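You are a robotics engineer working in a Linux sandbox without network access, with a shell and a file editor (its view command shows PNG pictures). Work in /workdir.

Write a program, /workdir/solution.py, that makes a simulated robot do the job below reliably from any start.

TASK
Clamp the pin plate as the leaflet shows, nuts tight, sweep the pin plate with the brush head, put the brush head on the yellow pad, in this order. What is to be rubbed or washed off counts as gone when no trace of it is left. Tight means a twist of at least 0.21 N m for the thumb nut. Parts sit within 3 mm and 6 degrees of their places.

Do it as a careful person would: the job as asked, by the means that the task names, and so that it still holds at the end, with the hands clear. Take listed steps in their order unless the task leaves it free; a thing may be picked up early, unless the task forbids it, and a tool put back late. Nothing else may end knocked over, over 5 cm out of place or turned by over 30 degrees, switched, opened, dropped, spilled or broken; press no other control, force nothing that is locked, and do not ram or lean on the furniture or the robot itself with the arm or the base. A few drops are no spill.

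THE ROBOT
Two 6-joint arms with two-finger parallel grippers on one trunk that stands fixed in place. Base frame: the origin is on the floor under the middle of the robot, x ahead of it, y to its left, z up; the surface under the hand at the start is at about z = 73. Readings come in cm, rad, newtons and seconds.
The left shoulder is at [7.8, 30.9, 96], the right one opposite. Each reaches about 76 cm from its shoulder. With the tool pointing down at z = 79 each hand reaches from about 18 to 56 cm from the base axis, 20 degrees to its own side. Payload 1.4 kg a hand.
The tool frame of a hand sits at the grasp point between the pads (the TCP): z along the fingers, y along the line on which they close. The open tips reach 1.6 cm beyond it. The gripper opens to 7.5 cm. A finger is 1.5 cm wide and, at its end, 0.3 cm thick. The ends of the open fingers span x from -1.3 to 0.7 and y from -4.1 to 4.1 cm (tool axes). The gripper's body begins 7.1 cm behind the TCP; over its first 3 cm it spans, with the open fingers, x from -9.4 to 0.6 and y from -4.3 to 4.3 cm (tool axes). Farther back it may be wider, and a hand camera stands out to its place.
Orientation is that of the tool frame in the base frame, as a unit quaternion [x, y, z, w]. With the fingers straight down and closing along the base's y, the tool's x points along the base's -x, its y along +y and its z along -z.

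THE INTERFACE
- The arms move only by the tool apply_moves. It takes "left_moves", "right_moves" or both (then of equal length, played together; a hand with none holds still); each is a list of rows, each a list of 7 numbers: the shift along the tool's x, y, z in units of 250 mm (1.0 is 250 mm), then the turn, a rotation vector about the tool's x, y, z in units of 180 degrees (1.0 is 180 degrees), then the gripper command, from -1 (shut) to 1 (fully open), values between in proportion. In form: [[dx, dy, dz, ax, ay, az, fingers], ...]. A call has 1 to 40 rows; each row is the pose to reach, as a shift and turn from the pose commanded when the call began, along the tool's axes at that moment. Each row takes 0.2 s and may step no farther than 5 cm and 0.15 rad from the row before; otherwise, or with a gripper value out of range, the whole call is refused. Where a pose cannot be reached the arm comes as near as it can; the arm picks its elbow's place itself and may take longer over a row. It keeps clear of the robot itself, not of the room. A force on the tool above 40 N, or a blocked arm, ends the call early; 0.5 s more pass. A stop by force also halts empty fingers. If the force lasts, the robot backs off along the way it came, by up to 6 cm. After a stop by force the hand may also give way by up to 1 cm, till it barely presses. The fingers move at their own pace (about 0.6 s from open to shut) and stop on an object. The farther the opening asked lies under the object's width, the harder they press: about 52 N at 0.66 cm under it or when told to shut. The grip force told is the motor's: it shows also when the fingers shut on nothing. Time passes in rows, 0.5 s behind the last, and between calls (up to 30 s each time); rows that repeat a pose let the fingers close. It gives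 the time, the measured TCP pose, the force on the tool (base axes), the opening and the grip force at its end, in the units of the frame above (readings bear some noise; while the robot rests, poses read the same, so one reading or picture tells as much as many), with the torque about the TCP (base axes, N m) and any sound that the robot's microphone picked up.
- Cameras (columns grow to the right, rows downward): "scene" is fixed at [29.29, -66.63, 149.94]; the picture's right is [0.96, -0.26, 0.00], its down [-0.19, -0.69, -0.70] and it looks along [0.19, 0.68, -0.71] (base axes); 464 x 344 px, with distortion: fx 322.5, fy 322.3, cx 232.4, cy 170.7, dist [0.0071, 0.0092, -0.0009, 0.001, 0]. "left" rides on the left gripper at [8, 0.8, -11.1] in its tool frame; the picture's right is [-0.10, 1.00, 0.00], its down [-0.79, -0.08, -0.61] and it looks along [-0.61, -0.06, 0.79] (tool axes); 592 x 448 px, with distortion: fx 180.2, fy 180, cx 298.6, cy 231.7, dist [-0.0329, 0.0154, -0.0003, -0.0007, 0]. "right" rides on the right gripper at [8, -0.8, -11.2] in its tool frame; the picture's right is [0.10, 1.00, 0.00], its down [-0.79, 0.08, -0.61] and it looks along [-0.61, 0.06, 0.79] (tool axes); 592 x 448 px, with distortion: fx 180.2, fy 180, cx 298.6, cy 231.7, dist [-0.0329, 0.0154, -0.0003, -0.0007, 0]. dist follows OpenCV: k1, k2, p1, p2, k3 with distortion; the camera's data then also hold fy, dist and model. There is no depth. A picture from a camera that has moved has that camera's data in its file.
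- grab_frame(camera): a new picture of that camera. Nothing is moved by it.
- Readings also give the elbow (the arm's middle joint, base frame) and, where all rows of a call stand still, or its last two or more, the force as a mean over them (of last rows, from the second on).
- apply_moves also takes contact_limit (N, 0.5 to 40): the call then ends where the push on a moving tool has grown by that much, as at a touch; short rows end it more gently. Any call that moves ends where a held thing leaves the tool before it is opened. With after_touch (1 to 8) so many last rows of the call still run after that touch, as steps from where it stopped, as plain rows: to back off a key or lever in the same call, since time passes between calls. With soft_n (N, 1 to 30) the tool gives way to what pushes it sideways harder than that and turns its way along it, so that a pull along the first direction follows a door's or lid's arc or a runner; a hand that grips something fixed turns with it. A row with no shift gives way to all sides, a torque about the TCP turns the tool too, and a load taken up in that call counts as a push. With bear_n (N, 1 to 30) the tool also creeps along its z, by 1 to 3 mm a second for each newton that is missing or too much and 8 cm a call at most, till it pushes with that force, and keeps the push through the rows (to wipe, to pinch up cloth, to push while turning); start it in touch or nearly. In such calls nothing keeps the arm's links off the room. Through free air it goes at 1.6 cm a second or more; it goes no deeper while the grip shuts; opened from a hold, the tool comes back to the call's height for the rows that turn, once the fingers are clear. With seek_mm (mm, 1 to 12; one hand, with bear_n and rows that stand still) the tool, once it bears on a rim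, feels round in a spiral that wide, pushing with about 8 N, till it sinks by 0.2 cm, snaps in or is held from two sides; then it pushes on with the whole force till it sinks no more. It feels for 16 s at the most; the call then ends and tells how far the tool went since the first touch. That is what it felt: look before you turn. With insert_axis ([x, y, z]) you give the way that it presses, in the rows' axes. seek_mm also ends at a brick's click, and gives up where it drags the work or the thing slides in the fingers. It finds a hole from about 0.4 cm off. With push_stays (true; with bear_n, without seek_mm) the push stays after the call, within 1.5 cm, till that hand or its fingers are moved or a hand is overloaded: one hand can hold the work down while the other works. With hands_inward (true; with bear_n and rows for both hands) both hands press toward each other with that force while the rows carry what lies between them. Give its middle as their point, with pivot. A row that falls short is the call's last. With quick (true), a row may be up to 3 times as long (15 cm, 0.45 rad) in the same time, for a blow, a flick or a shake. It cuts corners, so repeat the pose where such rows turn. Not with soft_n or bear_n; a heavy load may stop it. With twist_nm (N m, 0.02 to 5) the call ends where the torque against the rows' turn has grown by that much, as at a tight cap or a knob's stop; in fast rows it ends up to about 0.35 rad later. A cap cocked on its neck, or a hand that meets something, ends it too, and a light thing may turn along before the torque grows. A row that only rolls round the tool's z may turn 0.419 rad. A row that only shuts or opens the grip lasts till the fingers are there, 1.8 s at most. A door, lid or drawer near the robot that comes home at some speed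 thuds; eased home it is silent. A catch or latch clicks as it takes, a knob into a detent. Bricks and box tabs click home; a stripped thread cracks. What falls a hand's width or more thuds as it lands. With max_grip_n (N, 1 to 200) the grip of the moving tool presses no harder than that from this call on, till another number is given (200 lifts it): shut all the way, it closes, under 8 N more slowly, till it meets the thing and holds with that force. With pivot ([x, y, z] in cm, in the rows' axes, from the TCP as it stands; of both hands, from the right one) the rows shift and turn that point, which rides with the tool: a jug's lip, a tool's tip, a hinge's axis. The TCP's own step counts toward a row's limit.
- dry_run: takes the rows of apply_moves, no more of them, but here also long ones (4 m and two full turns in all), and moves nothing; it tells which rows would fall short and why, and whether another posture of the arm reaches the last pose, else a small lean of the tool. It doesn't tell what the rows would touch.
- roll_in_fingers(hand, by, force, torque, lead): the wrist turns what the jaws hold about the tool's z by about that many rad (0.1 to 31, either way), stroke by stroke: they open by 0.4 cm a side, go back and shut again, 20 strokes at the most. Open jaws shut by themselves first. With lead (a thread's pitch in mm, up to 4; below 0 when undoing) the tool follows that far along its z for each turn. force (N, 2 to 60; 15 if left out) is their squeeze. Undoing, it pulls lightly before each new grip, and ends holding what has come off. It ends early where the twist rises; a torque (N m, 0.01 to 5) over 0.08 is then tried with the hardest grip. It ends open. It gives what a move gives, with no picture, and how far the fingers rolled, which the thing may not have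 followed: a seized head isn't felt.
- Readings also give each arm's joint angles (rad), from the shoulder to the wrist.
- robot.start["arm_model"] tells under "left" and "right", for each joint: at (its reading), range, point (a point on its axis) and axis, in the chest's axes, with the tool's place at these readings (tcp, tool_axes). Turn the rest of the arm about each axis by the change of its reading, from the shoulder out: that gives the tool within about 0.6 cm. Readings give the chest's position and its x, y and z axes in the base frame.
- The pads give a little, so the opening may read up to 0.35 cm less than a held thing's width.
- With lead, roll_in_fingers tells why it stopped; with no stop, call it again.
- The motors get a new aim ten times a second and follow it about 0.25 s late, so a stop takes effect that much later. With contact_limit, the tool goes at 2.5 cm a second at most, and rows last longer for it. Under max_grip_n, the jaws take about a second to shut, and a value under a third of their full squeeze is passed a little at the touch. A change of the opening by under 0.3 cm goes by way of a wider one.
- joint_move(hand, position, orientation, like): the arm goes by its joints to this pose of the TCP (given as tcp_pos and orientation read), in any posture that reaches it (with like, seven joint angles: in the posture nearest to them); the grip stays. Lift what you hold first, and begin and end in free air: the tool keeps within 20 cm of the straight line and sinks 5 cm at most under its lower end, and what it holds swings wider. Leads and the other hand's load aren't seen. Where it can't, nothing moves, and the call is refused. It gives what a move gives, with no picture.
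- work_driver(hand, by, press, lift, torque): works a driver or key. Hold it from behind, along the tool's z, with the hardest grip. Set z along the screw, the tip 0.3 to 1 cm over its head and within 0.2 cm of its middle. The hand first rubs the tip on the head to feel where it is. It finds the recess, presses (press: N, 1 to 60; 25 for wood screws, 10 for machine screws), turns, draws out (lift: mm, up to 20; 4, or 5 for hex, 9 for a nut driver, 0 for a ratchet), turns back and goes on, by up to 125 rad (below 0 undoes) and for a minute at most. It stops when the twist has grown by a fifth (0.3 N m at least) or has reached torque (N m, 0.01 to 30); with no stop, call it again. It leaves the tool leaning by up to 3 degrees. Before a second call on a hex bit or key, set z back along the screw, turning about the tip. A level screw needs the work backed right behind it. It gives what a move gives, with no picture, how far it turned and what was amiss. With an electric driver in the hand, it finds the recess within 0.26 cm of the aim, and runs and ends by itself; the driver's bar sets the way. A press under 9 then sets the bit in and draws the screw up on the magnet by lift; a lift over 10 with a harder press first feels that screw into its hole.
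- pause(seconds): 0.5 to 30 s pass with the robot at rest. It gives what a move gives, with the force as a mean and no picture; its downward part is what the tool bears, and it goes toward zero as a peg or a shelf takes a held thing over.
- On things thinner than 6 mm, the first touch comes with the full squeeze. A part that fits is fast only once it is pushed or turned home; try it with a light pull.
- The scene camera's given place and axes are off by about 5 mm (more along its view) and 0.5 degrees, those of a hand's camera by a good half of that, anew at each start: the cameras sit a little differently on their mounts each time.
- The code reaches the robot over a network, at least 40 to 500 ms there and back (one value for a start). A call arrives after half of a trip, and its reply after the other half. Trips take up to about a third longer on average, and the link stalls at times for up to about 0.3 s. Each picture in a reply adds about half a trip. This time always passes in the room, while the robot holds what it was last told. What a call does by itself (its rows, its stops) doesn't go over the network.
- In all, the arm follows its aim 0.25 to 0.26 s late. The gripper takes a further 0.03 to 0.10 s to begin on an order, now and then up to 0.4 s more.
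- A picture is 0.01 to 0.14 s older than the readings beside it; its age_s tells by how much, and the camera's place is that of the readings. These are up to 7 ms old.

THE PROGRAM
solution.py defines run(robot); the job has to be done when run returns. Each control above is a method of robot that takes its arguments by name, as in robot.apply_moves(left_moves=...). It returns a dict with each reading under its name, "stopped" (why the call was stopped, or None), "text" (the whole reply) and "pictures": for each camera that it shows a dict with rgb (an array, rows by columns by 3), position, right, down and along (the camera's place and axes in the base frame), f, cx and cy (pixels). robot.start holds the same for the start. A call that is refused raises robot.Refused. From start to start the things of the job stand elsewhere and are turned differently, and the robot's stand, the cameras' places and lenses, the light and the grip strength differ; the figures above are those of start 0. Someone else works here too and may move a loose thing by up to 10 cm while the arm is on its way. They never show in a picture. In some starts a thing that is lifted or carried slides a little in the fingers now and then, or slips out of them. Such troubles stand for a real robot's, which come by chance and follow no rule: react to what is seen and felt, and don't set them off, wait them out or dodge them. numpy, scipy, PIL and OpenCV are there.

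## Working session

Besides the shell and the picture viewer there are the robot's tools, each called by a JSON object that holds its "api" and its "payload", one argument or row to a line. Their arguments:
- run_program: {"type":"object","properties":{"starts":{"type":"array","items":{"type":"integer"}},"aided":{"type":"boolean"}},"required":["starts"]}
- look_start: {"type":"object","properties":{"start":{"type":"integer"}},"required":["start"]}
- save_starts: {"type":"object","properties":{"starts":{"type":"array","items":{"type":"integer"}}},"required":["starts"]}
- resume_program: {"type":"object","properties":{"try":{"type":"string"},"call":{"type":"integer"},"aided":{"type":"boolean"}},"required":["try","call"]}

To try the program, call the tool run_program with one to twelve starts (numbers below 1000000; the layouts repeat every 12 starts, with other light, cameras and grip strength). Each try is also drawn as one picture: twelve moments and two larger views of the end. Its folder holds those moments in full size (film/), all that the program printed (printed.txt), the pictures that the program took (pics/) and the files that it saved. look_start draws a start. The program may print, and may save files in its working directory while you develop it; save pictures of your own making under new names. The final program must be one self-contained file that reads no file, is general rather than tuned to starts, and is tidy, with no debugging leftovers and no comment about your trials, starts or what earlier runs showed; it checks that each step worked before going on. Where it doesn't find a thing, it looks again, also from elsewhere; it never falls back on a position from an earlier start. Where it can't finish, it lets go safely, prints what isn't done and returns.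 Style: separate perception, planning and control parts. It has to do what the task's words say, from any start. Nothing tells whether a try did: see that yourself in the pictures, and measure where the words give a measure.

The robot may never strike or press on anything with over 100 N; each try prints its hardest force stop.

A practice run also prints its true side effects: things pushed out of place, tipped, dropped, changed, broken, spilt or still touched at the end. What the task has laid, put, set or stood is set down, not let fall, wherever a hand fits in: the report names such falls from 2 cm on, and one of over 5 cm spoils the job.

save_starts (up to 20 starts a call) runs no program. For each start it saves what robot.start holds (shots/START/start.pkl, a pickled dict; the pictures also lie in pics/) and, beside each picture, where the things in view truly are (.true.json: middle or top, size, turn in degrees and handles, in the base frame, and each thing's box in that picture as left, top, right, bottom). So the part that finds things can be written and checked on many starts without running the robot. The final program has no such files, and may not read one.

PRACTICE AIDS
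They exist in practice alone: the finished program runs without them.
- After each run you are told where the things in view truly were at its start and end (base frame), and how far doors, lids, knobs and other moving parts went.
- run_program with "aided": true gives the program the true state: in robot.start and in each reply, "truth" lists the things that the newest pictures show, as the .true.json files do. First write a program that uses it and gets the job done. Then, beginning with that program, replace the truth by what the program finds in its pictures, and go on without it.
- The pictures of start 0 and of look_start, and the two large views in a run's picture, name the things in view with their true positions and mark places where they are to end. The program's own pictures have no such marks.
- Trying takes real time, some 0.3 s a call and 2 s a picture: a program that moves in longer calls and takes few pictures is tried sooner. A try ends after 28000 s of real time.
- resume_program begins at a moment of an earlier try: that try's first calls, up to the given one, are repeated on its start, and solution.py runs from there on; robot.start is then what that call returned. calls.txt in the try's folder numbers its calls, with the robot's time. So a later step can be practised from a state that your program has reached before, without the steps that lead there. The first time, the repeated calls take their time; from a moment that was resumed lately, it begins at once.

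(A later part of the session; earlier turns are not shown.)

```bash
cd /workdir/dev/src; cat 60_plan.py 62_watch.py 70_arm.py
```

```text
# --------------------------------------------------------------------------------------
# Planning: from where a part lies to where it belongs, and ways through the air.
# --------------------------------------------------------------------------------------

REGRASP_COST = 9.0
HEADROOM = 2.0
SWEEP_REACH = 4.7
ROLL_STEP = 0.13


@dataclass(eq=False)
class Goal:
    """Where a part belongs. It slides down by depth into the place, and is let go at drop above it."""
    kind: Kind
    pose: np.ndarray
    depth: float = 0.0
    drop: float = 0.0
    sway: float = 0.0
    part: Part = None


def on_stud(kind, stud, level, drop=0.0):
    pose = shift(*stud, BASE_TOP + level + kind.half[2]) @ turn("z", np.sign(stud[1]) * np.pi / 2)
    if kind is STRAP:
        pose = pose @ shift(-STRAP_STUD_HOLE[0])
    return Goal(kind, pose, STUD_TOP - BASE_TOP - level, drop)


def leaflet_steps():
    """The goals of each step of the leaflet."""
    def pegs(kind, holes):
        return [Goal(kind, seated(kind, hole), STEM) for hole in holes]

    return [pegs(BUTTON, BUTTON_HOLES), pegs(PIN, PIN_HOLES), pegs(STOP, STOP_HOLES), pegs(POST, HEEL_HOLES),
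            [on_stud(SLEEVE, stud, 0.0) for stud in STUDS],
            [Goal(PLATE, shift(z=PLATE_TOP - PLATE.half[2]) @ turn("z", np.pi / 2), 1.5)],
            [on_stud(STRAP, stud, 2.95) for stud in STUDS],
            [on_stud(WASHER, stud, 4.15, drop=0.5) for stud in STUDS],
            [on_stud(NUT, stud, 4.65, drop=0.7) for stud in STUDS]]


def sweeping_goal():
    return Goal(BRUSH, shift(z=PLATE_TOP + BRUSH.half[2]), sway=SWEEP_REACH)


def pad_goals():
    return [Goal(BRUSH, shift(*PAD.centre, PAD.top + BRUSH.half[2]) @ turn("z", heading)) for heading in np.radians((90, 75, 105, 0))]


@dataclass
class Move:
    """One pick and place. goal is None where the part is only put down to be taken anew."""
    cost: float
    part: Part
    arm: int
    choice: int
    grip: np.ndarray
    width: float
    start: np.ndarray
    end: np.ndarray
    target: Site
    goal: Goal = None


@dataclass
class Shove:
    """Tool poses along which the shut fingers turn a part where it lies, and where it will end."""
    cost: float
    part: Part
    arm: int
    tools: np.ndarray
    end: np.ndarray


def cheapest_chain(source, stops, targets):
    """The cheapest sites from a source to a target, by way of two stops at most, with their cost."""
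    def links(these, those):
        costs = np.array([site.costs.ravel() for site in those])
        usable = [np.isfinite(site.costs.ravel()) for site in these]
        return np.array([(site.costs.ravel()[use] + costs[:, use]).min(1, initial=np.inf) for site, use in zip(these, usable)])

    direct = links([source], targets)[0]
    best = (direct.min(), [source, targets[direct.argmin()]])
    if stops:
        there, onward = links([source], stops)[0] + REGRASP_COST, links(stops, targets)
        ends, onward = onward.argmin(1), onward.min(1)
        k = (there + onward).argmin()
        best = min(best, (there[k] + onward[k], [source, stops[k], targets[ends[k]]]), key=first)
        if best[0] > there.min() + REGRASP_COST + onward.min():
            near, far = np.flatnonzero(np.isfinite(there)), np.flatnonzero(np.isfinite(onward))
            totals = there[near, None] + links([stops[j] for j in far], [stops[i] for i in near]).T + onward[far]
            i, j = np.unravel_index(totals.argmin(), totals.shape)
            chain = [source, stops[near[i]], stops[far[j]], targets[ends[far[j]]]]
            best = min(best, (totals[i, j] + REGRASP_COST, chain), key=first)
    return best


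def first_move(part, source, stops, targets):
    """The first move of the cheapest chain whose grips are all clear of what stands around."""
    while targets:
        cost, chain = cheapest_chain(source, stops, targets)
        if not np.isfinite(cost):
            break
        settled = True
        for start, end in zip(chain, chain[1:]):
            order = np.argsort((start.costs + end.costs).min(0))
            if not (start.checked & end.checked)[order[0]]:
                settled = False
                start.check(order[:120])
                end.check(order[:120])
        if settled:
            target = chain[1]
            arm, grip = np.unravel_index((source.costs + target.costs).argmin(), source.costs.shape)
            return Move(cost, part, arm, grip, source.grips[grip], source.widths[grip],
                        source.best_pose(arm, grip), target.best_pose(arm, grip), target)
    return None


def lying_at(pose, kind):
    """The pose brought down onto the floor."""
    return shift(z=-FLOOR.gap(pose, kind.rim)) @ pose


def free_spots(obstacles, radius, level, count):
    """Places at a level with room around them, spread out from the table's front edge on."""
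    spots = corners(np.arange(-15.0, 11, 1.5), np.arange(-39.0, 40, 1.5), [0])
    around = spots[:, None] + np.vstack([ring(r, 0, 40) for r in np.arange(0.1, radius + 0.4, 0.4)])
    spots = spots[np.abs(obstacles.at(around) - level).max(1) < 0.05]
    chosen = []
    while len(spots) and len(chosen) < count:
        chosen.append(spots[0])
        spots = spots[length(spots - spots[0]) > 8.5]
    return chosen


def stopping_sites(kind, obstacles, models):
    """Places where a part can be put down in order to take it in another way."""
    holes = POST_RACK_HOLES if kind is POST else RACK_HOLES if kind in SOCKETS else []
    sites = [Site(kind, seated(kind, hole), STEM, obstacles, models, price=1.0)
             for hole in holes if obstacles.widened(1.5).at(hole) < RACK_TOP + 0.05]
    spots = free_spots(obstacles, kind.radius + 0.7, MAT_TOP, 10)
    if kind in (BUTTON, PIN):
        spots += free_spots(obstacles, kind.radius + 0.5, BASE_TOP, 3)
    rests = [] if kind in SOCKETS else [np.eye(4)]
    rests += [] if kind in (PLATE, STRAP, WASHER) else [resting_turns(kind)[1]]
    for spot, rest in itertools.product(spots, rests):
        upright = rest[2, 2] > 0.5
        for heading in np.arange(1 if upright and kind.round else 12) * np.pi / 6:
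            pose = lying_at(shift(*spot) @ turn("z", heading) @ rest, kind)
            sites.append(Site(kind, pose, 0.0, obstacles, models, price=0.0 if upright else 1.0))
    return sites


def resting_depth(kind, pose):
    """How far a part has to be drawn up to come free of a hole or a stud."""
    if length(pose[:2, 3] - STUDS).min() < 1:
        return max(STUD_TOP - pose[2, 3] + kind.half[2], 0.0)
    return float(np.clip(-FLOOR.gap(pose, kind.rim), 0, STEM))


class Planner:
    """Finds the next thing to do toward getting a part to a goal."""

    def __init__(self, scene, models):
        self.scene, self.models = scene, models

    def next_action(self, parts, goals):
        def cheapest(plan):
            return min(filter(None, map(plan, parts)), key=lambda action: action.cost, default=None)

        move = cheapest(lambda part: self.move(part, goals, regrasp=False))
        if move and move.cost < REGRASP_COST + 3:
            return move
        return cheapest(lambda part: self.move(part, goals)) or cheapest(self.clearing) or cheapest(self.shove)

    def source(self, part, obstacles):
        return Site(part.kind, part.pose, resting_depth(part.kind, part.pose), obstacles, self.models)

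    def move(self, part, goals, regrasp=True, source=None):
        kind, obstacles = part.kind, self.scene.relief(part)
        targets = {Site(kind, shift(z=goal.drop) @ goal.pose, goal.depth - goal.drop, obstacles, self.models,
                        sway=goal.sway): goal for goal in goals}
        stops = stopping_sites(kind, obstacles, self.models) if regrasp else []
        move = first_move(part, source or self.source(part, obstacles), stops, list(targets))
        if move:
            move.goal = targets.get(move.target)
        return move

    def onward(self, move, goals):
        """The next move for a part that is still held at the end of a move."""
        return self.move(move.part, goals, source=move.target.only(move.arm, move.choice))

    def unloading(self, model, part, hold):
        """Poses on free places of the mat at which a held part can be let go, the best first."""
        kind, obstacles = part.kind, self.scene.relief(part)
        turns = turn("z", np.arange(12) * np.pi / 6) @ shift(*-part.pose[:3, 3]) @ part.pose
        spots = free_spots(obstacles, length(place(turns[0], kind.rim)[:, :2]).max() + (2.5 if kind.round else 0.7), MAT_TOP, 10)
        poses = np.array([lying_at(shift(*spot) @ turned_part, kind) for spot in spots for turned_part in turns]).reshape(-1, 4, 4)
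        tools = poses @ inverse(hold)
        costs = (reach_costs(model, tools, 3.0) + crowding_costs(shift(z=0.7) @ tools, obstacles, kind.width, kind.width + JAW_PLAY)
                 + 0.03 * length(poses[:, :3, 3] - part.pose[:3, 3]))
        return poses[np.argsort(costs)[:np.isfinite(costs).sum()]]

    def holding_cost(self, part, obstacles):
        source = self.source(part, obstacles)
        move = first_move(part, source, [], [source])
        return move.cost / 2 if move else np.inf

    def clearing(self, part):
        """A move that takes away a loose part which keeps the hand from this one."""
        if np.isfinite(self.holding_cost(part, self.scene.relief(part))):
            return None
        for other in sorted(self.scene.loose(), key=lambda other: length(other.pose[:3, 3] - part.pose[:3, 3]))[1:6]:
            if np.isfinite(self.holding_cost(part, self.scene.relief(part, other))):
                obstacles = self.scene.relief(other)
                sites = [site for site in stopping_sites(other.kind, obstacles, self.models)
                         if length(site.pose[:3, 3] - part.pose[:3, 3]) > 20]
                move = first_move(other, self.source(other, obstacles), [], sites)
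                if move:
                    return move
        return None

    def shove(self, part):
        """A push near one end of a part that turns it to where the hand can take it."""
        kind, obstacles = part.kind, self.scene.relief(part)
        axis = 2 if kind.round else 0
        along = unit(part.pose[:3, axis] * (1, 1, 0))
        if abs(part.pose[2, axis]) > 0.5 or np.isfinite(self.holding_cost(part, obstacles)):
            return None
        shoves = []
        for end, side, angle in itertools.product((-1, 1), (-1, 1), np.radians((40, 60, 80))):
            push = side * np.cross(UP, along)
            pivot = shift(*(part.pose[:3, 3] - 0.45 * end * kind.half[axis] * along))
            swings = pivot @ turn("z", end * side * np.linspace(0, angle, 12)) @ inverse(pivot)
            swept = place(swings @ part.pose, kind.rim)
            if (obstacles.at(swept) > np.maximum(swept[..., 2] + 0.3, obstacles.at(swept[0]).max() + 0.1)).any():
                continue
            final = swings[-1] @ part.pose
            if kind.reversible and not kind.round:
                final = lying_at(shift(*final[:3, 3]) @ turn("z", np.arctan2(final[1, 0], final[0, 0])), kind)
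            holding = self.holding_cost(Part(kind, final), obstacles)
            touch = part.pose[:3, 3] + end * (kind.half[axis] - 0.9) * along - (kind.half[1] + 0.4) * push
            tips = np.vstack([touch - np.outer([1.0, 0.5], push), place(swings, touch)])
            tips[:, 2] = obstacles.widened(0.75).at(tips) + 0.3
            for arm, model in enumerate(self.models if np.isfinite(holding) else []):
                outward = tips[0] - model.shoulder()
                for lean in np.radians((0, 15, 25, 35, 45)):
                    turned_tool = tool_turn(np.arctan2(outward[1], outward[0]), lean)
                    tip = min(place(turned_tool, finger_pieces(0.0)[0]), key=lambda point: point[2])
                    tools = shift(*(tips - tip).T) @ turned_tool
                    cost = (reach_costs(model, tools, 2.0) + crowding_costs(tools, obstacles, 0.0, 0.0)).max()
                    if np.isfinite(cost) and self.scene.relief().gap(tools[0], np.vstack(hand_points(0.0))) > 0.1:
                        shoves.append(Shove(cost + holding + angle + lean, part, arm, tools, final))
        return min(shoves, key=lambda shove: shove.cost, default=None)


def turning_stroke(model, pose):
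    """The longest row of tool poses within reach that turn a standing nut clockwise."""
    tools = shift(*pose[:3, 3]) @ shift(z=0.25) @ tool_turn(-np.arange(0, 4 * np.pi, ROLL_STEP), 0) @ shift(*-PINCH)
    stops = np.flatnonzero(np.r_[True, ~np.isfinite(reach_costs(model, tools, 1.0)), True])
    longest = np.diff(stops).argmax()
    return tools[stops[longest]:stops[longest + 1] - 1]


def route(model, start, end, points, obstacles):
    """Joint angles along a way that leaves and enters two tool poses upright and keeps above the obstacles."""
    def column(pose, height):
        return model.joints_near(shift(z=np.linspace(0, height, int(height / 0.5) + 2)) @ pose)

    ends = model.joints_near(np.array([start, end]))
    count = int(np.abs(ends[1] - ends[0]).max() / 0.02) + 3
    direct = model.frames(np.linspace(*ends, count))[6]
    inward = unit((model.shoulder() - direct[:, :3, 3]) * (1, 1, 0)) * np.sin(np.linspace(0, np.pi, count))[:, None]
    apart = np.maximum(np.abs(np.arange(count) - np.arange(count)[:, None]) - 5, 0)
    ways = []
    for pull in (0, 4, 8, 14, 20):
        lift = np.zeros(count)
        for _ in range(5):
            joints = model.joints_near(shift(*(pull * inward + lift[:, None] * UP).T) @ direct)
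            lack = HEADROOM - obstacles.widened(1.5).gap(model.frames(joints)[6], points)
            if lack.max() < 0.3:
                break
            lift = np.clip((lift + np.maximum(lack, 0) - 0.3 * apart).max(1), 0, 20)
        ways.append((lift.max() + 0.6 * pull + 10 * max(lack.max() - 0.3, 0), lack.max(), lift, joints))
        if ways[-1][0] < 0.6 * pull + 6:
            break
    _, lack, lift, joints = min(ways, key=first)
    if lack > HEADROOM - 0.5:
        return None
    return [column(direct[0], lift[0]), joints, column(direct[-1], lift[-1])[::-1]]


# --------------------------------------------------------------------------------------
# Planning: where the free hand can watch the working one from.
# --------------------------------------------------------------------------------------

# Balls that cover an arm: shares of the way along its links, and places in the tool frame with radii.
LINK_BALLS = np.array([np.interp(np.arange(0, 3.01, 0.25), range(4), corner) for corner in np.eye(4)]).T
HAND_BALLS = np.array([(-4.4, 0, -15, 4.8), (8, 0, -12, 4), (3, 0, -12.5, 2.8), (-0.5, 2.2, 0, 2.6), (-0.5, -2.2, 0, 2.6),
                       *[(x, y, -8, 4) for x in (-7, -2) for y in (-2.5, 2.5)], (-2.5, 2.5, -4, 3.8), (-2.5, -2.5, -4, 3.8)])
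BALL_RADII = np.r_[np.full(len(LINK_BALLS), 5.5), HAND_BALLS[:, 3]]


def arm_balls(model, joints):
    frames = model.frames(joints)
    links = LINK_BALLS @ np.stack([frame[..., :3, 3] for frame in frames[1:5]], -2)
    return np.concatenate([links, place(frames[6], HAND_BALLS[:, :3])], -2)


def arm_gaps(model, joints, balls):
    """How far an arm stays from the other one's balls, at each set of joint angles."""
    own = arm_balls(model, joints)
    apart = length(own[:, :, None] - balls.reshape(-1, 3)) - BALL_RADII[:, None] - np.tile(BALL_RADII, len(balls))
    return apart.min((1, 2))


def watching_poses(model, lens, spot, blind, obstacles):
    """Tool poses from which a camera sees a spot from the side, with how well it sees along the blind direction."""
    distance, bearing, height, swing, lean = corners((17, 21, 25, 30), np.radians(np.arange(0, 360, 15)), (3, 6, 10, 14),
                                                     np.radians((-40, -20, 0, 20, 40)), np.radians((10, 25, 40, 55))).T
    eyes = spot + np.c_[distance * np.cos(bearing), distance * np.sin(bearing), height]
    turns = tool_turn(bearing + np.pi + swing, lean)
    tools = shift(*(eyes - place(turns, model.mount()[:3, 3])).T) @ turns
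    tools = tools[slack_of(model.joints_at(tools, rounds=0)) > 0.15]
    tools = tools[obstacles.widened(1.5).gap(tools, np.vstack(hand_points(FULL_OPENING))[::5]) > HEADROOM]
    local = place(inverse(tools @ model.mount()), np.array([spot, spot + blind]))
    pixels, moved = np.moveaxis(local[..., :2] / local[..., 2:] * lens.focal + lens.centre, 1, 0)
    inside = ((pixels > 45) & (pixels < lens.size - 45)).all(1)
    free = lens.sample(cv2.dilate(lens.covered, np.ones((41, 41), np.uint8)), pixels, cv2.INTER_NEAREST) == 0
    return tools[inside & free], length(moved - pixels)[inside & free]


def watching_way(model, start, lens, part, hand, blind, balls, obstacles):
    """A way for the free hand to where it best sees a held part past the hand's pieces, or None."""
    tools, sharpness = watching_poses(model, lens, part.pose[:3, 3], blind, obstacles)
    roomy = arm_gaps(model, model.joints_at(tools, rounds=0), balls) > 3
    view, ranked = copy.copy(lens), []
    for tool in tools[roomy][np.argsort(-sharpness[roomy])[:800:2]]:
        view.pose = tool @ model.mount()
        points, normals = silhouette(view, part.solid, 1.0)
        seen = view.shows(points, lens.covered | view.mask(hand, 1))
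        ranked.append((np.sum((view.gradients(points[seen], normals[seen]) @ blind) ** 2), tool))
    for _, tool in sorted(ranked, key=first, reverse=True)[:12]:
        note("   watch", round(_), len(ranked), (tool @ model.mount())[:3, 3].round())  #D
        legs = route(model, start, tool, np.vstack(hand_points(FULL_OPENING)), obstacles)
        if legs and arm_gaps(model, np.vstack(legs), balls).min() > 2:
            return legs
    return None


# --------------------------------------------------------------------------------------
# Control: one arm, moved in bench coordinates.
# --------------------------------------------------------------------------------------

GRIP_FORCE = 50
FRICTION_LAG = np.array([0.15, 0.15, 0.2, 0.01, 0.01, 0.01])


class Setback(Exception):
    """A step did not go as planned."""


def thinned(poses, stride, swing):
    """As few of a dense row of poses as keep the steps between them within limits."""
    kept = [poses[0]]
    for pose, following in zip(poses, poses[1:]):
        step = step_between(kept[-1], following)
        if length(step[:3]) > stride or length(step[3:]) > swing:
            kept.append(pose)
    return kept[1:] + [poses[-1]]


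def nearest_on(way, pose):
    """The pose on a way through poses that is most like the given one."""
    poses = [way[0]] + [step for pair in zip(way, way[1:]) for step in straight_path(*pair, 0.05, 0.01)]
    return min(poses, key=lambda step: length(step_between(step, pose) * (1, 1, 1, 5, 5, 5)))


class Arm:
    """Moves a hand to true places on the bench, and takes pictures with its camera.

    command is what the motors would read if the hand came to rest under the last order.
    held is the part in the fingers, and hold its pose in the tool frame.
    """

    def __init__(self, robot, side, bench):
        self.robot, self.side = robot, side
        self.model = ArmModel(side, bench)
        self.take(robot.start)
        self.command, self.grip = self.reading, 1.0
        self.held, self.hold = None, None
        self.parked = False

    def take(self, reply):
        side = self.side
        self.reply = reply
        self.reading = make_pose(reply[side + "_tcp_pos"], Rotation.from_quat(reply[side + "_orientation"]).as_matrix())
        self.opening = reply[side + "_opening"]

    @property
    def tool(self):
        return self.model.tool(self.reading)

    @property
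    def held_pose(self):
        return self.tool @ self.hold

    @property
    def twist(self):
        """The torque (N m) against a clockwise turn about the vertical."""
        return self.reply[self.side + "_moment"][2]

    def sight(self):
        """The direction in which the hand's camera sees the held part, within the plane of the pads."""
        return self.tool[:3, :3] @ unit((self.hold - self.model.mount())[:3, 3] * (1, 0, 1))

    def holding_at(self, pose):
        """The tool pose that puts the held part at a pose."""
        return pose @ inverse(self.hold)

    def carry(self, part, hold=None):
        self.held, self.hold = part, hold
        self.model.load = part.kind.mass if part else 0.0

    def points(self, opening=None):
        """Points on the hand and on what it holds, in the tool frame."""
        hand = hand_points(round(self.opening if opening is None else opening, 1))
        return np.vstack(hand + ([place(self.hold, self.held.kind.rim)] if self.held else []))

    def send(self, readings, **options):
        """Plays rows given as readings to reach. Tells whether all of them ran."""
        for start in range(0, len(readings), 40):
            way = np.array([self.command, *readings[start:start + 40]])
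            steps = inverse(self.command) @ way[1:]
            rows = np.c_[steps[:, :3, 3] / 25, vector_of(steps) / np.pi, np.full(len(steps), self.grip)]
            self.take(self.robot.apply_moves(**{self.side + "_moves": rows.tolist()}, **options))
            if self.reply["stopped"]:
                self.command = nearest_on(way, self.reading)
                self.drop_lag()
                return False
            self.command = way[-1]
        return True

    def drop_lag(self):
        """Takes into the next moves as much of the hand's lag as the joints' friction cannot explain."""
        lag = step_between(self.command, self.reading)
        self.command = nudged(self.command, lag - np.clip(lag, -FRICTION_LAG, FRICTION_LAG))

    def rows_through(self, readings, stride, swing=0.14):
        rows = [self.command]
        for reading in readings:
            rows += straight_path(rows[-1], reading, stride, swing)
        return rows[1:]

    def move(self, *tools, stride=1.0, **options):
        """Goes along straight lines through true tool poses."""
        return self.send(self.rows_through(self.model.reading_for(np.array(tools)), stride), **options)

    def travel(self, end, obstacles, opening=None):
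        """Goes to a tool pose by a way that keeps clear of the obstacles."""
        points = self.points() if opening is None else np.vstack([self.points(), self.points(opening)])
        legs = route(self.model, self.tool, end, points, obstacles)
        if legs is None:
            raise Setback(f"the {self.side} hand has no free way")
        self.follow(legs, opening)

    def follow(self, legs, opening=None):
        """Goes along the legs of a route."""
        if opening is not None:
            self.grip = 2 * opening / FULL_OPENING - 1
        readings = []
        for joints, stride in zip(legs, (2.0, 3.5, 2.0)):
            readings += thinned(joint_frames(self.side, joints)[6], stride, 0.13)
        self.parked = False
        if not self.send(self.rows_through(readings + readings[-1:], 4.0)):
            raise Setback(f"the {self.side} hand was stopped on its way")
        self.drop_lag()

    def settle(self, tool, point, tolerance, **options):
        """Comes down to a tool pose till a point of the tool frame is on its mark. Tells whether nothing stopped it."""
        for _ in range(4):
            above = self.model.reading_for(shift(z=[1.0, 0.0]) @ tool)
            rows = self.rows_through(above[:1], 1.2) + straight_path(*above, 0.35, 1.0)
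            if not self.send(rows, **options):
                return False
            miss = place(self.tool, point) - place(tool, point)
            note("   settle", miss=miss * 10)  #D
            self.command = shift(*0.7 * (self.reading - self.command)[:3, 3]) @ self.command
            if length(miss * (1, 1, 0.6)) < tolerance:
                break
        return True

    def wait(self):
        self.take(self.robot.pause(seconds=0.8))

    def shut(self, force=GRIP_FORCE):
        self.grip = -1.0
        self.send([self.command], max_grip_n=force)

    def open(self, opening):
        self.grip = 2 * min(opening / FULL_OPENING, 1) - 1
        self.send([self.command] * 2)

    def pieces(self):
        """The hand as convex pieces on the bench."""
        return [place(self.tool, piece) for piece in hand_pieces(self.opening)]

    def register(self, picture, parts=(), other_hand=()):
        """The view of a picture taken at the present reading."""
        view = View(picture)
        if self.model.calibrations < 5 and not self.held:
            self.model.calibrate(view, self.opening)
        view.pose = self.model.mount()
        view.covered = view.mask(finger_pieces(self.opening, FINGER_OUTLINE) + finger_pieces(self.opening)[1::2] + HAND_BODY[:2], 1)
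        clutter = STUD_SOLIDS + [piece for part in parts for piece in part.solid] + list(other_hand)
        view.placed = self.model.register(view, self.reading, clutter)
        view.tool = view.pose @ inverse(self.model.mount())
        view.covered |= view.mask(other_hand, 1)
        view.backdrop = [part for part in parts if part.fitted]
        keep(self, view, picture, other_hand)  #D
        return view

    def look(self, parts=(), other_hand=()):
        return self.register(self.robot.grab_frame(camera=self.side)["pictures"][self.side], parts, other_hand)


def first_bench_pose(start):
    views = [View(start["pictures"]["scene"])]
    for side in SIDES:
        view = View(start["pictures"][side], CAMERA_MOUNT[side])
        view.covered = view.mask(hand_pieces(start[side + "_opening"])[:6], 6)
        view.pose = View(start["pictures"][side]).pose
        views.append(view)
    return locate_bench(views)
```

```bash
cd /workdir/dev; cat src/80_job.py dbg.py e5.py e6.py mk.sh
```

```text
# --------------------------------------------------------------------------------------
# Control: the job.
# --------------------------------------------------------------------------------------

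# Places of the left hand for looking over the bench, as x, y, z, heading and lean in degrees.
SURVEY = [(-12, 30, 19, 0, 5), (-10, 43, 18, 25, 5), (-2, 28, 18, 70, 10), (-3, 38, 18, 10, 30),
          (-2, 18, 18, -20, 35), (2, 12, 18, -80, 20), (-14, 14, 20, -70, 5)]
PARKING = (-17, 44, 22, 20, 0)
# How far a held part may lie from where it is seen: along the camera's line of sight, and along the jaws.
UNSEEN_SLIDES = [(0, 0), (0, 0), (0, 0.16), (0, -0.16), *[(sign * along, 0) for along in (0.28, 0.56, 0.8) for sign in (-1, 1)]]


def stance(side, x, y, z, heading, lean):
    """A tool pose given for the left hand, mirrored for the right one."""
    sign = 1 if side == "left" else -1
    return shift(x, sign * y, z) @ tool_turn(np.radians(sign * heading), np.radians(lean))


def clear_above(tool, points, obstacles):
    """The tool pose raised till the points are well above the obstacles."""
    return shift(z=max(1.2 - obstacles.widened(1.0).gap(tool, points), 0.0)) @ tool


class Job:
    def __init__(self, robot):
        bench = first_bench_pose(robot.start)
        self.arms = [Arm(robot, side, bench) for side in SIDES]
        self.scene = Scene()
        self.planner = Planner(self.scene, [arm.model for arm in self.arms])
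        self.first_views = [arm.register(robot.start["pictures"][arm.side]) for arm in self.arms]
        self.lenses = dict(zip(self.arms, self.first_views))

    def other(self, arm):
        return self.arms[1 - self.arms.index(arm)]

    def look(self, arm):
        for holder in self.arms:
            if holder.held:
                holder.held.pose = holder.held_pose
        return arm.look(self.scene.parts, [] if self.other(arm).parked else self.other(arm).pieces())

    def travel(self, arm, tool, opening=None):
        """Brings a hand to a tool pose, after the other one has made room."""
        self.park(self.other(arm))
        arm.travel(tool, self.scene.relief(arm.held), opening)

    def park(self, arm):
        if not arm.parked:
            arm.travel(stance(arm.side, *PARKING), self.scene.relief(arm.held))
            arm.parked = True

    def watch(self, arm, lowest):
        """Brings the free hand to where it sees the part that a hand holds, and leaves room down to a tool pose."""
        watcher, part = self.other(arm), Part(arm.held.kind, arm.held_pose)
        balls = arm_balls(arm.model, arm.model.joints_at(np.array([arm.tool, lowest])))
        legs = watching_way(watcher.model, watcher.tool, self.lenses[watcher], part, arm.pieces(), arm.sight(), balls, self.scene.relief())
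        if legs:
            watcher.follow(legs, FULL_OPENING)

    def look_with_both(self, arm):
        views = [self.look(arm)]
        if not self.other(arm).parked:
            views += [view for view in [self.look(self.other(arm))] if view.placed]
        return views

    def survey(self):
        """Looks over the whole bench for the parts that are missing."""
        views, self.first_views = self.first_views, []
        for arm in self.arms[::-1]:
            for place_of_hand in SURVEY:
                self.travel(arm, stance(arm.side, *place_of_hand), FULL_OPENING)
                views.append(self.look(arm))
        views = [view for view in views if view.placed]
        self.scene.furnishings = self.scene.furnishings or find_furnishings(views)
        self.scene.search(views)
        for p in self.scene.loose(): note("found", p.kind.name, f"{p.merit:.2f}", pose=p.pose, kind=p.kind, quiet=p.merit > .85)  #D

    def look_around(self, arm, spot):
        """Views of a spot from several sides."""
        views = []
        outward = spot - arm.model.shoulder()
        for swing in np.radians((-50, 0, 50)):
            heading = np.arctan2(outward[1], outward[0]) + swing
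            tools = np.array([shift(*spot[:2], 13) @ turn("z", heading) @ shift(-back) @ tool_turn(0, lean)
                              for back in (6, 10, 14, 18, 22) for lean in (0.1, 0.35, 0.6)])
            tools = tools[slack_of(arm.model.joints_at(tools)) > 0.1]
            if len(tools):
                self.travel(arm, clear_above(tools[0], arm.points(FULL_OPENING), self.scene.relief().widened(1.5)), FULL_OPENING)
                views.append(self.look(arm))
        return [view for view in views if view.placed]

    def lose(self, arm, parts, why, views=None):
        """Forgets where parts were, looks for them nearby, and ends the present action."""
        note("LOSE", [p.kind.name for p in parts], why)  #D
        spot = parts[0].pose[:3, 3]
        for part in parts:
            self.scene.parts.remove(part)
        self.scene.search(views or self.look_around(arm, spot), spot)
        note("looked around", spot, {k.name: n for k, n in self.scene.missing().items()})  #D
        raise Setback(why)

    def pick(self, arm, move):
        part, opening = move.part, move.width + JAW_PLAY
        variant = inverse(part.pose) @ move.start
        planned = move.start @ move.grip
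        self.travel(arm, clear_above(planned, arm.points(opening), self.scene.relief()), opening)
        views = [self.look(arm)]
        gone = self.scene.vanished(views[0], part.pose[:3, 3])
        if not self.scene.refit(part, views) or gone:
            self.lose(arm, gone or [part], "something has moved")
        tool = part.pose @ variant @ move.grip
        change = step_between(planned, tool)
        if length(change[:3]) > 0.4 or length(change[3:]) > 0.15:
            raise Setback(f"the {part.kind.name} lies otherwise than it seemed")

        arm.settle(shift(z=-0.7) @ clear_above(tool, arm.points(opening), self.scene.relief()), PINCH, 0.2)
        arm.settle(tool, PINCH, 0.18, contact_limit=10)
        views.append(self.look(arm))
        if not self.scene.refit(part, views):
            self.withdraw(arm)
            self.lose(arm, [part], f"the {part.kind.name} is not between the fingers")
        tool = part.pose @ variant @ move.grip
        note("at grasp", step=step_between(tool, arm.tool))  #D
        if length(place(tool, PINCH) - place(arm.tool, PINCH)) > 0.22:
            arm.settle(tool, PINCH, 0.18, contact_limit=10)
            note("corrected", step=step_between(tool, arm.tool))  #D

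        hold = inverse(move.grip)
        slide = step_between(hold, inverse(arm.tool) @ part.pose @ variant)
        before = arm.tool
        arm.shut()
        note("moved in shut", step=step_between(before, arm.tool))  #D
        note("shut", arm.opening, move.width)  #D
        if abs(arm.opening + 0.1 - move.width) > 0.45 or length(slide[:3]) > 0.6:
            arm.open(opening)
            self.withdraw(arm)
            self.lose(arm, [part], f"the fingers did not shut on the {part.kind.name}")
        arm.carry(part, nudged(hold, slide * (1, 0, 1, 0, 1, 0)))
        arm.move(shift(z=resting_depth(part.kind, part.pose) + 1.5) @ arm.tool, stride=0.8)

    def withdraw(self, arm):
        """Draws the hand straight up."""
        tool = arm.tool
        tools = straight_path(tool, clear_above(tool, arm.points(), self.scene.relief(arm.held)), 1.0, 1.0)
        joints = arm.model.joints_near(np.array(tools + tools[-1:]))
        arm.send(arm.rows_through(joint_frames(arm.side, joints)[6], 1.5))
        arm.drop_lag()

    def check_grip(self, arm, width):
        """Ends the present action if the part is no longer between the fingers."""
        if arm.opening < width - 0.5:
            part = arm.held
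            part.pose = arm.held_pose
            arm.carry(None)
            self.lose(arm, [part], f"the {part.kind.name} slipped out of the fingers")

    def bring_down(self, arm, pose, depth):
        """Lowers the held part toward a pose till it bears. Returns how far above the pose it stays."""
        def left():
            return arm.held_pose[2, 3] - pose[2, 3]

        rim = depth + np.arange(0.25, -0.35, -0.08) if depth else []
        heights = np.r_[rim, np.arange(depth - 0.6, 0.3, -0.4), np.arange(0.2, -0.6, -0.1)]
        arm.send(list(arm.model.reading_for(arm.holding_at(shift(z=heights) @ pose))), contact_limit=5)
        note("lowered", f"left {left():.2f}", bool(arm.reply["stopped"]), arm.reply[arm.side + "_force"], step=step_between(pose, arm.held_pose))  #D
        for _ in range(3):
            before = left()
            if not 0.25 < before < depth - 0.4:
                break
            heights = np.arange(before, -0.5, -0.15)
            rocking = turn("z", np.arange(len(heights)) * 1.2) @ turn("x", 0.02) @ turn("z", np.arange(len(heights)) * -1.2)
            middle = shift(*pose[:3, 3])
            poses = shift(z=heights) @ middle @ rocking @ inverse(middle) @ pose
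            arm.send(arm.rows_through(arm.model.reading_for(arm.holding_at(poses)), 1.0), contact_limit=14)
            note("rocked", f"left {left():.2f}", bool(arm.reply["stopped"]), arm.reply[arm.side + "_force"], step=step_between(pose, arm.held_pose))  #D
            if left() > before - 0.1:
                break
        return left()

    def lower(self, arm, move):
        """Tries till the held part has gone into its place. The height of each touch guides the next try."""
        kind, pose, depth = arm.held.kind, move.end, move.target.depth
        enough = np.clip(depth - 0.7, 0.4, 1.5 if kind.round else 0.4)
        slides, rise = list(np.array(UNSEEN_SLIDES) @ (arm.sight(), arm.tool[:3, 1])), 0.0
        for _ in range(8):
            self.check_grip(arm, move.width)
            arm.hold = fit_in_hand(kind, arm.hold, self.look_with_both(arm))
            slide = slides.pop(np.argmin([abs(slide[2] - rise) / 0.12 + length(slide) / 0.3 for slide in slides]))
            aim = shift(*-slide) @ pose
            tip = place(arm.hold @ inverse(pose), pose[:3, 3] - kind.half[2] * UP)
            arm.settle(arm.holding_at(shift(z=depth + 0.35) @ aim), tip, 0.09 if depth else 0.25)
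            left = self.bring_down(arm, aim, depth)
            self.check_grip(arm, move.width)
            if left < enough:
                return
            rise = depth - left + slide[2] - 0.05 if abs(depth - left) < 0.6 else 0.0
            arm.move(arm.holding_at(shift(z=max(left, depth) + 1.3) @ aim), stride=0.8)
        raise Setback(f"the {kind.name} does not go into its place")

    def put(self, arm, move):
        part, site, goal = move.part, move.target, move.goal
        entry = arm.holding_at(shift(z=site.depth + 0.3) @ move.end)
        try:
            self.check_grip(arm, move.width)
            self.travel(arm, clear_above(entry, arm.points(), self.scene.relief(part)))
            self.watch(arm, move.end @ move.grip)
        except Setback:
            if arm.held:
                arm.wait()
                self.check_grip(arm, move.width)
            raise
        self.lower(arm, move)
        arm.open(move.width + JAW_PLAY)
        arm.carry(None)
        part.pose = goal.pose if goal else site.pose
        self.withdraw(arm)
        views = self.look_with_both(arm)
        if not goal:
            if not self.scene.refit(part, views):
                self.lose(arm, [part], f"the {part.kind.name} is not where it was put")
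            return
        if not self.scene.shown(part, views):
            views = self.look_around(arm, part.pose[:3, 3])
            if not self.scene.shown(part, views):
                self.lose(arm, [part], f"the {part.kind.name} is not in its place", views)
        part.fitted, goal.part = True, part

    def shove(self, arm, shove):
        self.travel(arm, clear_above(shove.tools[0], arm.points(0.0), self.scene.relief()), 0.0)
        if not self.scene.refit(shove.part, [self.look(arm)]):
            self.lose(arm, [shove.part], "something has moved")
        arm.settle(shift(z=1.5) @ shove.tools[0], PINCH, 0.12)
        arm.move(*shove.tools, stride=0.4, contact_limit=10)
        shove.part.pose = shove.end
        self.withdraw(arm)
        self.lose(arm, [shove.part], "the part has been turned")

    def fill(self, goals):
        """Puts a part at each of the goals, which are all for one kind."""
        kind = goals[0].kind
        for _ in range(16):
            checkpoint(self, goals)  #D
            goals = [goal for goal in goals if goal.part is None]
            if not goals:
                return
            try:
                if self.scene.missing():
                    self.survey()
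                parts = [part for part in self.scene.loose() if part.kind is kind]
                action = self.planner.next_action(parts, goals)
                describe(action)  #D
                if action is None:
                    raise Setback(f"no way to take a {kind.name} was found")
                arm = self.arms[action.arm]
                if isinstance(action, Shove):
                    self.shove(arm, action)
                else:
                    self.pick(arm, action)
                    self.put(arm, action)
            except Setback as setback:
                note("SETBACK", setback)  #D
                if any(arm.held for arm in self.arms):
                    raise setback
        raise Setback(f"a {kind.name} could not be fitted")


import pickle, time, traceback, base64, zlib, copy
np.set_printoptions(precision=2,suppress=True,linewidth=200)
LOG=[];CTX={'calls':0,'truth':None,'time':0,'t0':time.time(),'states':[]}
D=np.radians;NOTES=open('notes.txt','w')
KN={k.name:k for k in KINDS}
def TP(x,y,z,heading=0,lean=0): return shift(x,y,z)@tool_turn(D(heading),D(lean))
class Counting:
    def __init__(s,robot): s.r=robot;s.start=robot.start;s.Refused=robot.Refused;CTX['truth']=robot.start.get('truth')
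    def __getattr__(s,n):
        f=getattr(s.r,n)
        def g(**kw):
            CTX['calls']+=1;r=f(**kw)
            if r.get('truth') and n=='grab_frame':
                names={t['name'] for t in r['truth']};CTX['truth']=r['truth']+([t for t in CTX['truth'] or [] if t['name'] not in names and CTX.get('last')==CTX['calls']-1]);CTX['last']=CTX['calls']
            CTX['time']=r.get('time',CTX['time'])
            if r.get('stopped') and 'contact_limit' not in kw: note('      stopped:',r['stopped'])
            for k in r:
                if 'sound' in k or 'heard' in k: note('      sound:',r[k])
            return r
        return g
def true_place(kind,near):
    c=[(place(inverse(CTX['BT']),t['centre']),t['tilt']) for t in CTX['truth'] or [] if t['name']==kind.name]
    return min(c,key=lambda e:length(e[0]-near),default=None)
def note(*a,step=None,miss=None,pose=None,kind=None,quiet=False):
    s=' '.join(map(str,a))
    if miss is not None: s+=f' {miss.round(1)}'
    if step is not None: s+=f' mm {(step[:3]*10).round(1)} deg {np.degrees(step[3:]).round(1)}'
    if pose is not None:
        if LOG: LOG[-1].setdefault('pieces',[]).append((s,kind.solid(pose)))
        t=true_place(kind,pose[:3,3]);s+=f' at {pose[:3,3].round(1)} tilt {np.degrees(np.arccos(pose[2,2].clip(-1,1))):.0f}'
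        if t is not None and length(t[0]-pose[:3,3])<4:
            s+=f' | err mm {((pose[:3,3]-t[0])*10).round(1)} true tilt {t[1]}';quiet=quiet and length(t[0]-pose[:3,3])<.2
    if not quiet: NOTES.write(f"{CTX['calls']:4d} p{len(LOG)-1:<3d} {s}\n");NOTES.flush()
def note_hold(kind,tool,hold):
    T=tool@hold;t=true_place(kind,T[:3,3])
    if t is not None: note('  true hold, tool axes mm',(tool[:3,:3].T@(t[0]-T[:3,3])*10).round(1),'tilt',t[1],'gravity',(-tool[2,:3]).round(1))
def keep(arm,view,pic,other=()):
    pic=dict(pic);pic['rgb']=cv2.imencode('.png',np.asarray(pic['rgb']))[1]
    LOG.append(dict(pose=view.pose,tool=view.tool,side=arm.side,opening=arm.opening,pic=pic,share=view.share,reading=arm.reading,truth=CTX['truth'],hold=arm.hold,held=arm.held and arm.held.kind.name,calls=CTX['calls'],other=other,back=[(p.kind.name,p.pose) for p in view.backdrop]))
    if view.share<.55: note('   low share',round(view.share,2))
def desc(T): return f'lean{np.degrees(np.arccos(-T[2,2])):3.0f} hd{np.degrees(np.arctan2(-T[0,1],T[1,1])):5.0f} pit{np.degrees(np.arcsin(-T[2,0])):4.0f} jaw{np.degrees(np.arcsin(T[2,1])):4.0f}'
def describe(m):
    h=f"== t={CTX['time']:.0f} real={time.time()-CTX['t0']:.0f}"
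    if m is None: note(h,'NO PLAN')
    elif isinstance(m,Shove): note(h,'SHOVE',SIDES[m.arm],m.part.kind.name,m.part.pose[:3,3],m.end[:3,3],desc(m.tools[0]))
    else: note(h,f'{m.part.kind.name} {SIDES[m.arm]} {m.cost:.1f}',m.part.pose[:3,3].round(1),desc(m.start@m.grip),'->',m.end[:3,3].round(1),desc(m.end@m.grip),'' if m.goal else 'STOP')
def checkpoint(job,goals=None):
    st=dict(calls=CTX['calls'],BT=CTX['BT'],furn=job.scene.furnishings,parts=[(p.kind.name,p.pose,p.fitted) for p in job.scene.parts],lenses=[(v.size,v.focal,v.centre,v.lens,v.covered) for v in job.lenses.values()],
      arms=[dict(model=copy.deepcopy(a.model.__dict__),command=a.command,grip=a.grip,parked=a.parked,hold=a.hold,held=job.scene.parts.index(a.held) if a.held else None) for a in job.arms],kind=goals[0].kind.name if goals else '')
    CTX['states'].append(st)
def dump(): pickle.dump(dict(log=LOG,states=CTX['states']),open('log.pkl','wb'))
def make_job(robot):
    robot=Counting(robot)
    if 'STATE' not in globals():
        B=first_bench_pose(robot.start);CTX['BT']=shift(47.3,2.0+5*round((B[1,3]-2)/5),73)
        return Job(robot)
    st=pickle.loads(zlib.decompress(base64.b64decode(STATE)));CTX['BT']=st['BT'];CTX['calls']=st['calls']
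    r=robot.r.pause(seconds=.5);CTX['calls']+=1;robot.start=r
    job=Job.__new__(Job);job.robot=robot;job.arms=[Arm(robot,h,st['BT']) for h in SIDES];job.scene=Scene();job.first_views=[]
    job.scene.furnishings=st['furn'];job.scene.parts=[Part(KN[n],T,f) for n,T,f in st['parts']]
    for p in job.scene.parts: p.merit=1
    for a,s in zip(job.arms,st['arms']):
        a.model.__dict__.update(s['model']);a.command=s['command'];a.grip=s['grip'];a.parked=s['parked'];a.hold=s['hold'];a.held=None if s['held'] is None else job.scene.parts[s['held']]
    job.planner=Planner(job.scene,[a.model for a in job.arms])
    job.lenses={}
    for a,l in zip(job.arms,st['lenses']):
        v=job.lenses[a]=View.__new__(View);v.size,v.focal,v.centre,v.lens,v.covered=l;v.image=np.zeros(v.covered.shape+(3,),'f4')
    if hasattr(job,'fresh'): job.fresh()
    return job
def open_steps(job):
    steps=leaflet_steps()
    for g in sum(steps,[]): g.part=next((p for p in job.scene.parts if p.fitted and p.kind is g.kind and length((p.pose-g.pose)[:2,3])<.5),None)
    return steps
def run(robot):
    try:
        job=make_job(robot)
        for goals in open_steps(job)[:8]: job.fill(goals)
        checkpoint(job)
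    except Exception: print(traceback.format_exc()[-300:]);note(traceback.format_exc())
    finally: dump()
def tell(arm,what):
    r=arm.reply;s=arm.side
    note(what,'stop',(r['stopped'] or '')[:60],'F',r[s+'_force'],'M',r[s+'_moment'],'open',r[s+'_opening'],'J6',r[s+'_joint angles'][6], 'tool',arm.tool[:3,3],desc(arm.tool),[l for l in r['text'].split('\n') if not l.startswith(('left','right','chest','time','stopped','truth'))][:6])
def tighten(job,goal):
    arm,stroke=max(((a,turning_stroke(a.model,goal.pose)) for a in job.arms),key=lambda e:len(e[1]))
    note('stroke',arm.side,len(stroke))
    job.travel(arm,shift(z=3)@stroke[0],4.8)
    for k in range(16):
        h,ag=height_on_stud(goal,[job.look(arm)]);note('height',round(h,2),round(ag,2),true_place(NUT,goal.pose[:3,3]))
        tools=shift(z=h-.125*ROLL_STEP*np.arange(len(stroke))/(2*np.pi))@stroke
        arm.settle(tools[0],PINCH,.25);arm.shut(15);tell(arm,'shut')
        free=arm.move(*tools,twist_nm=.12);tell(arm,'turned')
        arm.open(4.8)
        done=np.argmin([length(step_between(t,arm.tool)[3:]) for t in tools])
        arm.move(*(shift(z=np.linspace(0,1,done+1))@tools[done::-1]));arm.drop_lag()
        if not free: break
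    h,ag=height_on_stud(goal,[job.look(arm)]);note('height',round(h,2),round(ag,2),true_place(NUT,goal.pose[:3,3]))
    t0=shift(z=h)@stroke[0];arm.settle(t0,PINCH,.25);arm.shut(50);tell(arm,'shut')
    for k in range(1,30):
        arm.move(t0@turn('z',.04*k));note('   step',k,arm.reply[arm.side+'_joint angles'][6],arm.reply[arm.side+'_moment'],arm.reply[arm.side+'_force'],[l for l in arm.reply['text'].split('\n') if not l.startswith(('left','right','chest','time','stopped','truth'))])
        if abs(arm.twist)>.4: break
    arm.open(4.8);job.withdraw(arm)
    h,ag=height_on_stud(goal,[job.look(arm)]);note('height',round(h,2),round(ag,2),true_place(NUT,goal.pose[:3,3]))
def sweep(job):
    goal=sweeping_goal()
    for _ in range(4):
        try:
            move=job.planner.next_action([p for p in job.scene.loose() if p.kind is BRUSH],[goal]);describe(move)
            arm=job.arms[move.arm];job.pick(arm,move)
            if move.goal: break
            job.put(arm,move)
        except Setback as s: note('SETBACK',s)
    job.travel(arm,clear_above(arm.holding_at(move.end),arm.points(),job.scene.relief(move.part)))
    arm.hold=fit_in_hand(BRUSH,arm.hold,job.look_with_both(arm))
    def show(w):
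        note(w,'held',arm.held_pose[:3,3],'F',arm.reply[arm.side+'_force'],'stop',(arm.reply['stopped'] or '')[:80],step=step_between(arm.command,arm.reading))
    def inspect():
        for y in (4,-4):
            job.travel(arm,arm.holding_at(shift(1.5,y,6)@move.end));job.look(arm)
    inspect();lag={1:np.zeros(3),-1:np.zeros(3)}
    for k,press in enumerate([.3,.3,.3,.6,.6]):
        arm.hold=fit_in_hand(BRUSH,arm.hold,[job.look(arm)])
        job.travel(arm,arm.holding_at(shift(y=-SWEEP_REACH,z=3)@move.end))
        arm.settle(arm.holding_at(shift(y=-SWEEP_REACH,z=.6)@move.end),PINCH,.25)
        arm.move(arm.holding_at(shift(y=-SWEEP_REACH,z=-press)@move.end),stride=.2);show('down')
        for y in (1,-1,1,-1):
            aim=shift(y=y*SWEEP_REACH,z=-press)@move.end
            arm.move(arm.holding_at(shift(*-lag[y])@aim),stride=1.0);show(f'  pass {y}')
            lag[y]=lag[y]+.7*(arm.held_pose-aim)[:3,3]*(1,1,0)
        job.look(arm);note('   true',true_place(BRUSH,move.end[:3,3]))
        arm.move(shift(z=3)@arm.tool)
        arm.drop_lag()
        inspect()
    move=job.planner.onward(move,pad_goals());describe(move)
    job.put(arm,move)
    job.look_around(arm,np.array([0,0,6.]))
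def run(robot):
    try:
        job=make_job(robot);steps=open_steps(job)
        for p in job.scene.loose():
            if p.kind is WASHER: p.pose=shift(*p.pose[:2,3],STAND_TOP+.25)
        goal=steps[8][1]
        job.scene.shown=lambda part,views: Scene.shown(job.scene,part,views) or True
        sweep(job)
    except Exception: print(traceback.format_exc()[-300:]);note(traceback.format_exc())
    finally: dump()
#!/bin/bash
# usage: mk.sh [experiment.py [run call]]  -> builds dev/lib.py and solution.py
cd /workdir/dev
cat src/[0-9]*.py | grep -v '#D$' > lib.py
if [ -n "$1" ]; then cat src/[0-9]*.py dbg.py "$1" > ../solution.py; fi
if [ -n "$2" ]; then python - "$2" "$3" >> ../solution.py <<'PY'
import sys,pickle,glob,zlib,base64
S=pickle.load(open(glob.glob(f'/workdir/runs/{sys.argv[1]}*')[0]+'/log.pkl','rb'))['states']
st=[s for s in S if s['calls']==int(sys.argv[2])]
if not st: sys.exit('states: '+str([(s['calls'],s['kind']) for s in S]))
print('\nSTATE=%r'%base64.b64encode(zlib.compress(pickle.dumps(st[-1]))).decode())
PY
fi
```

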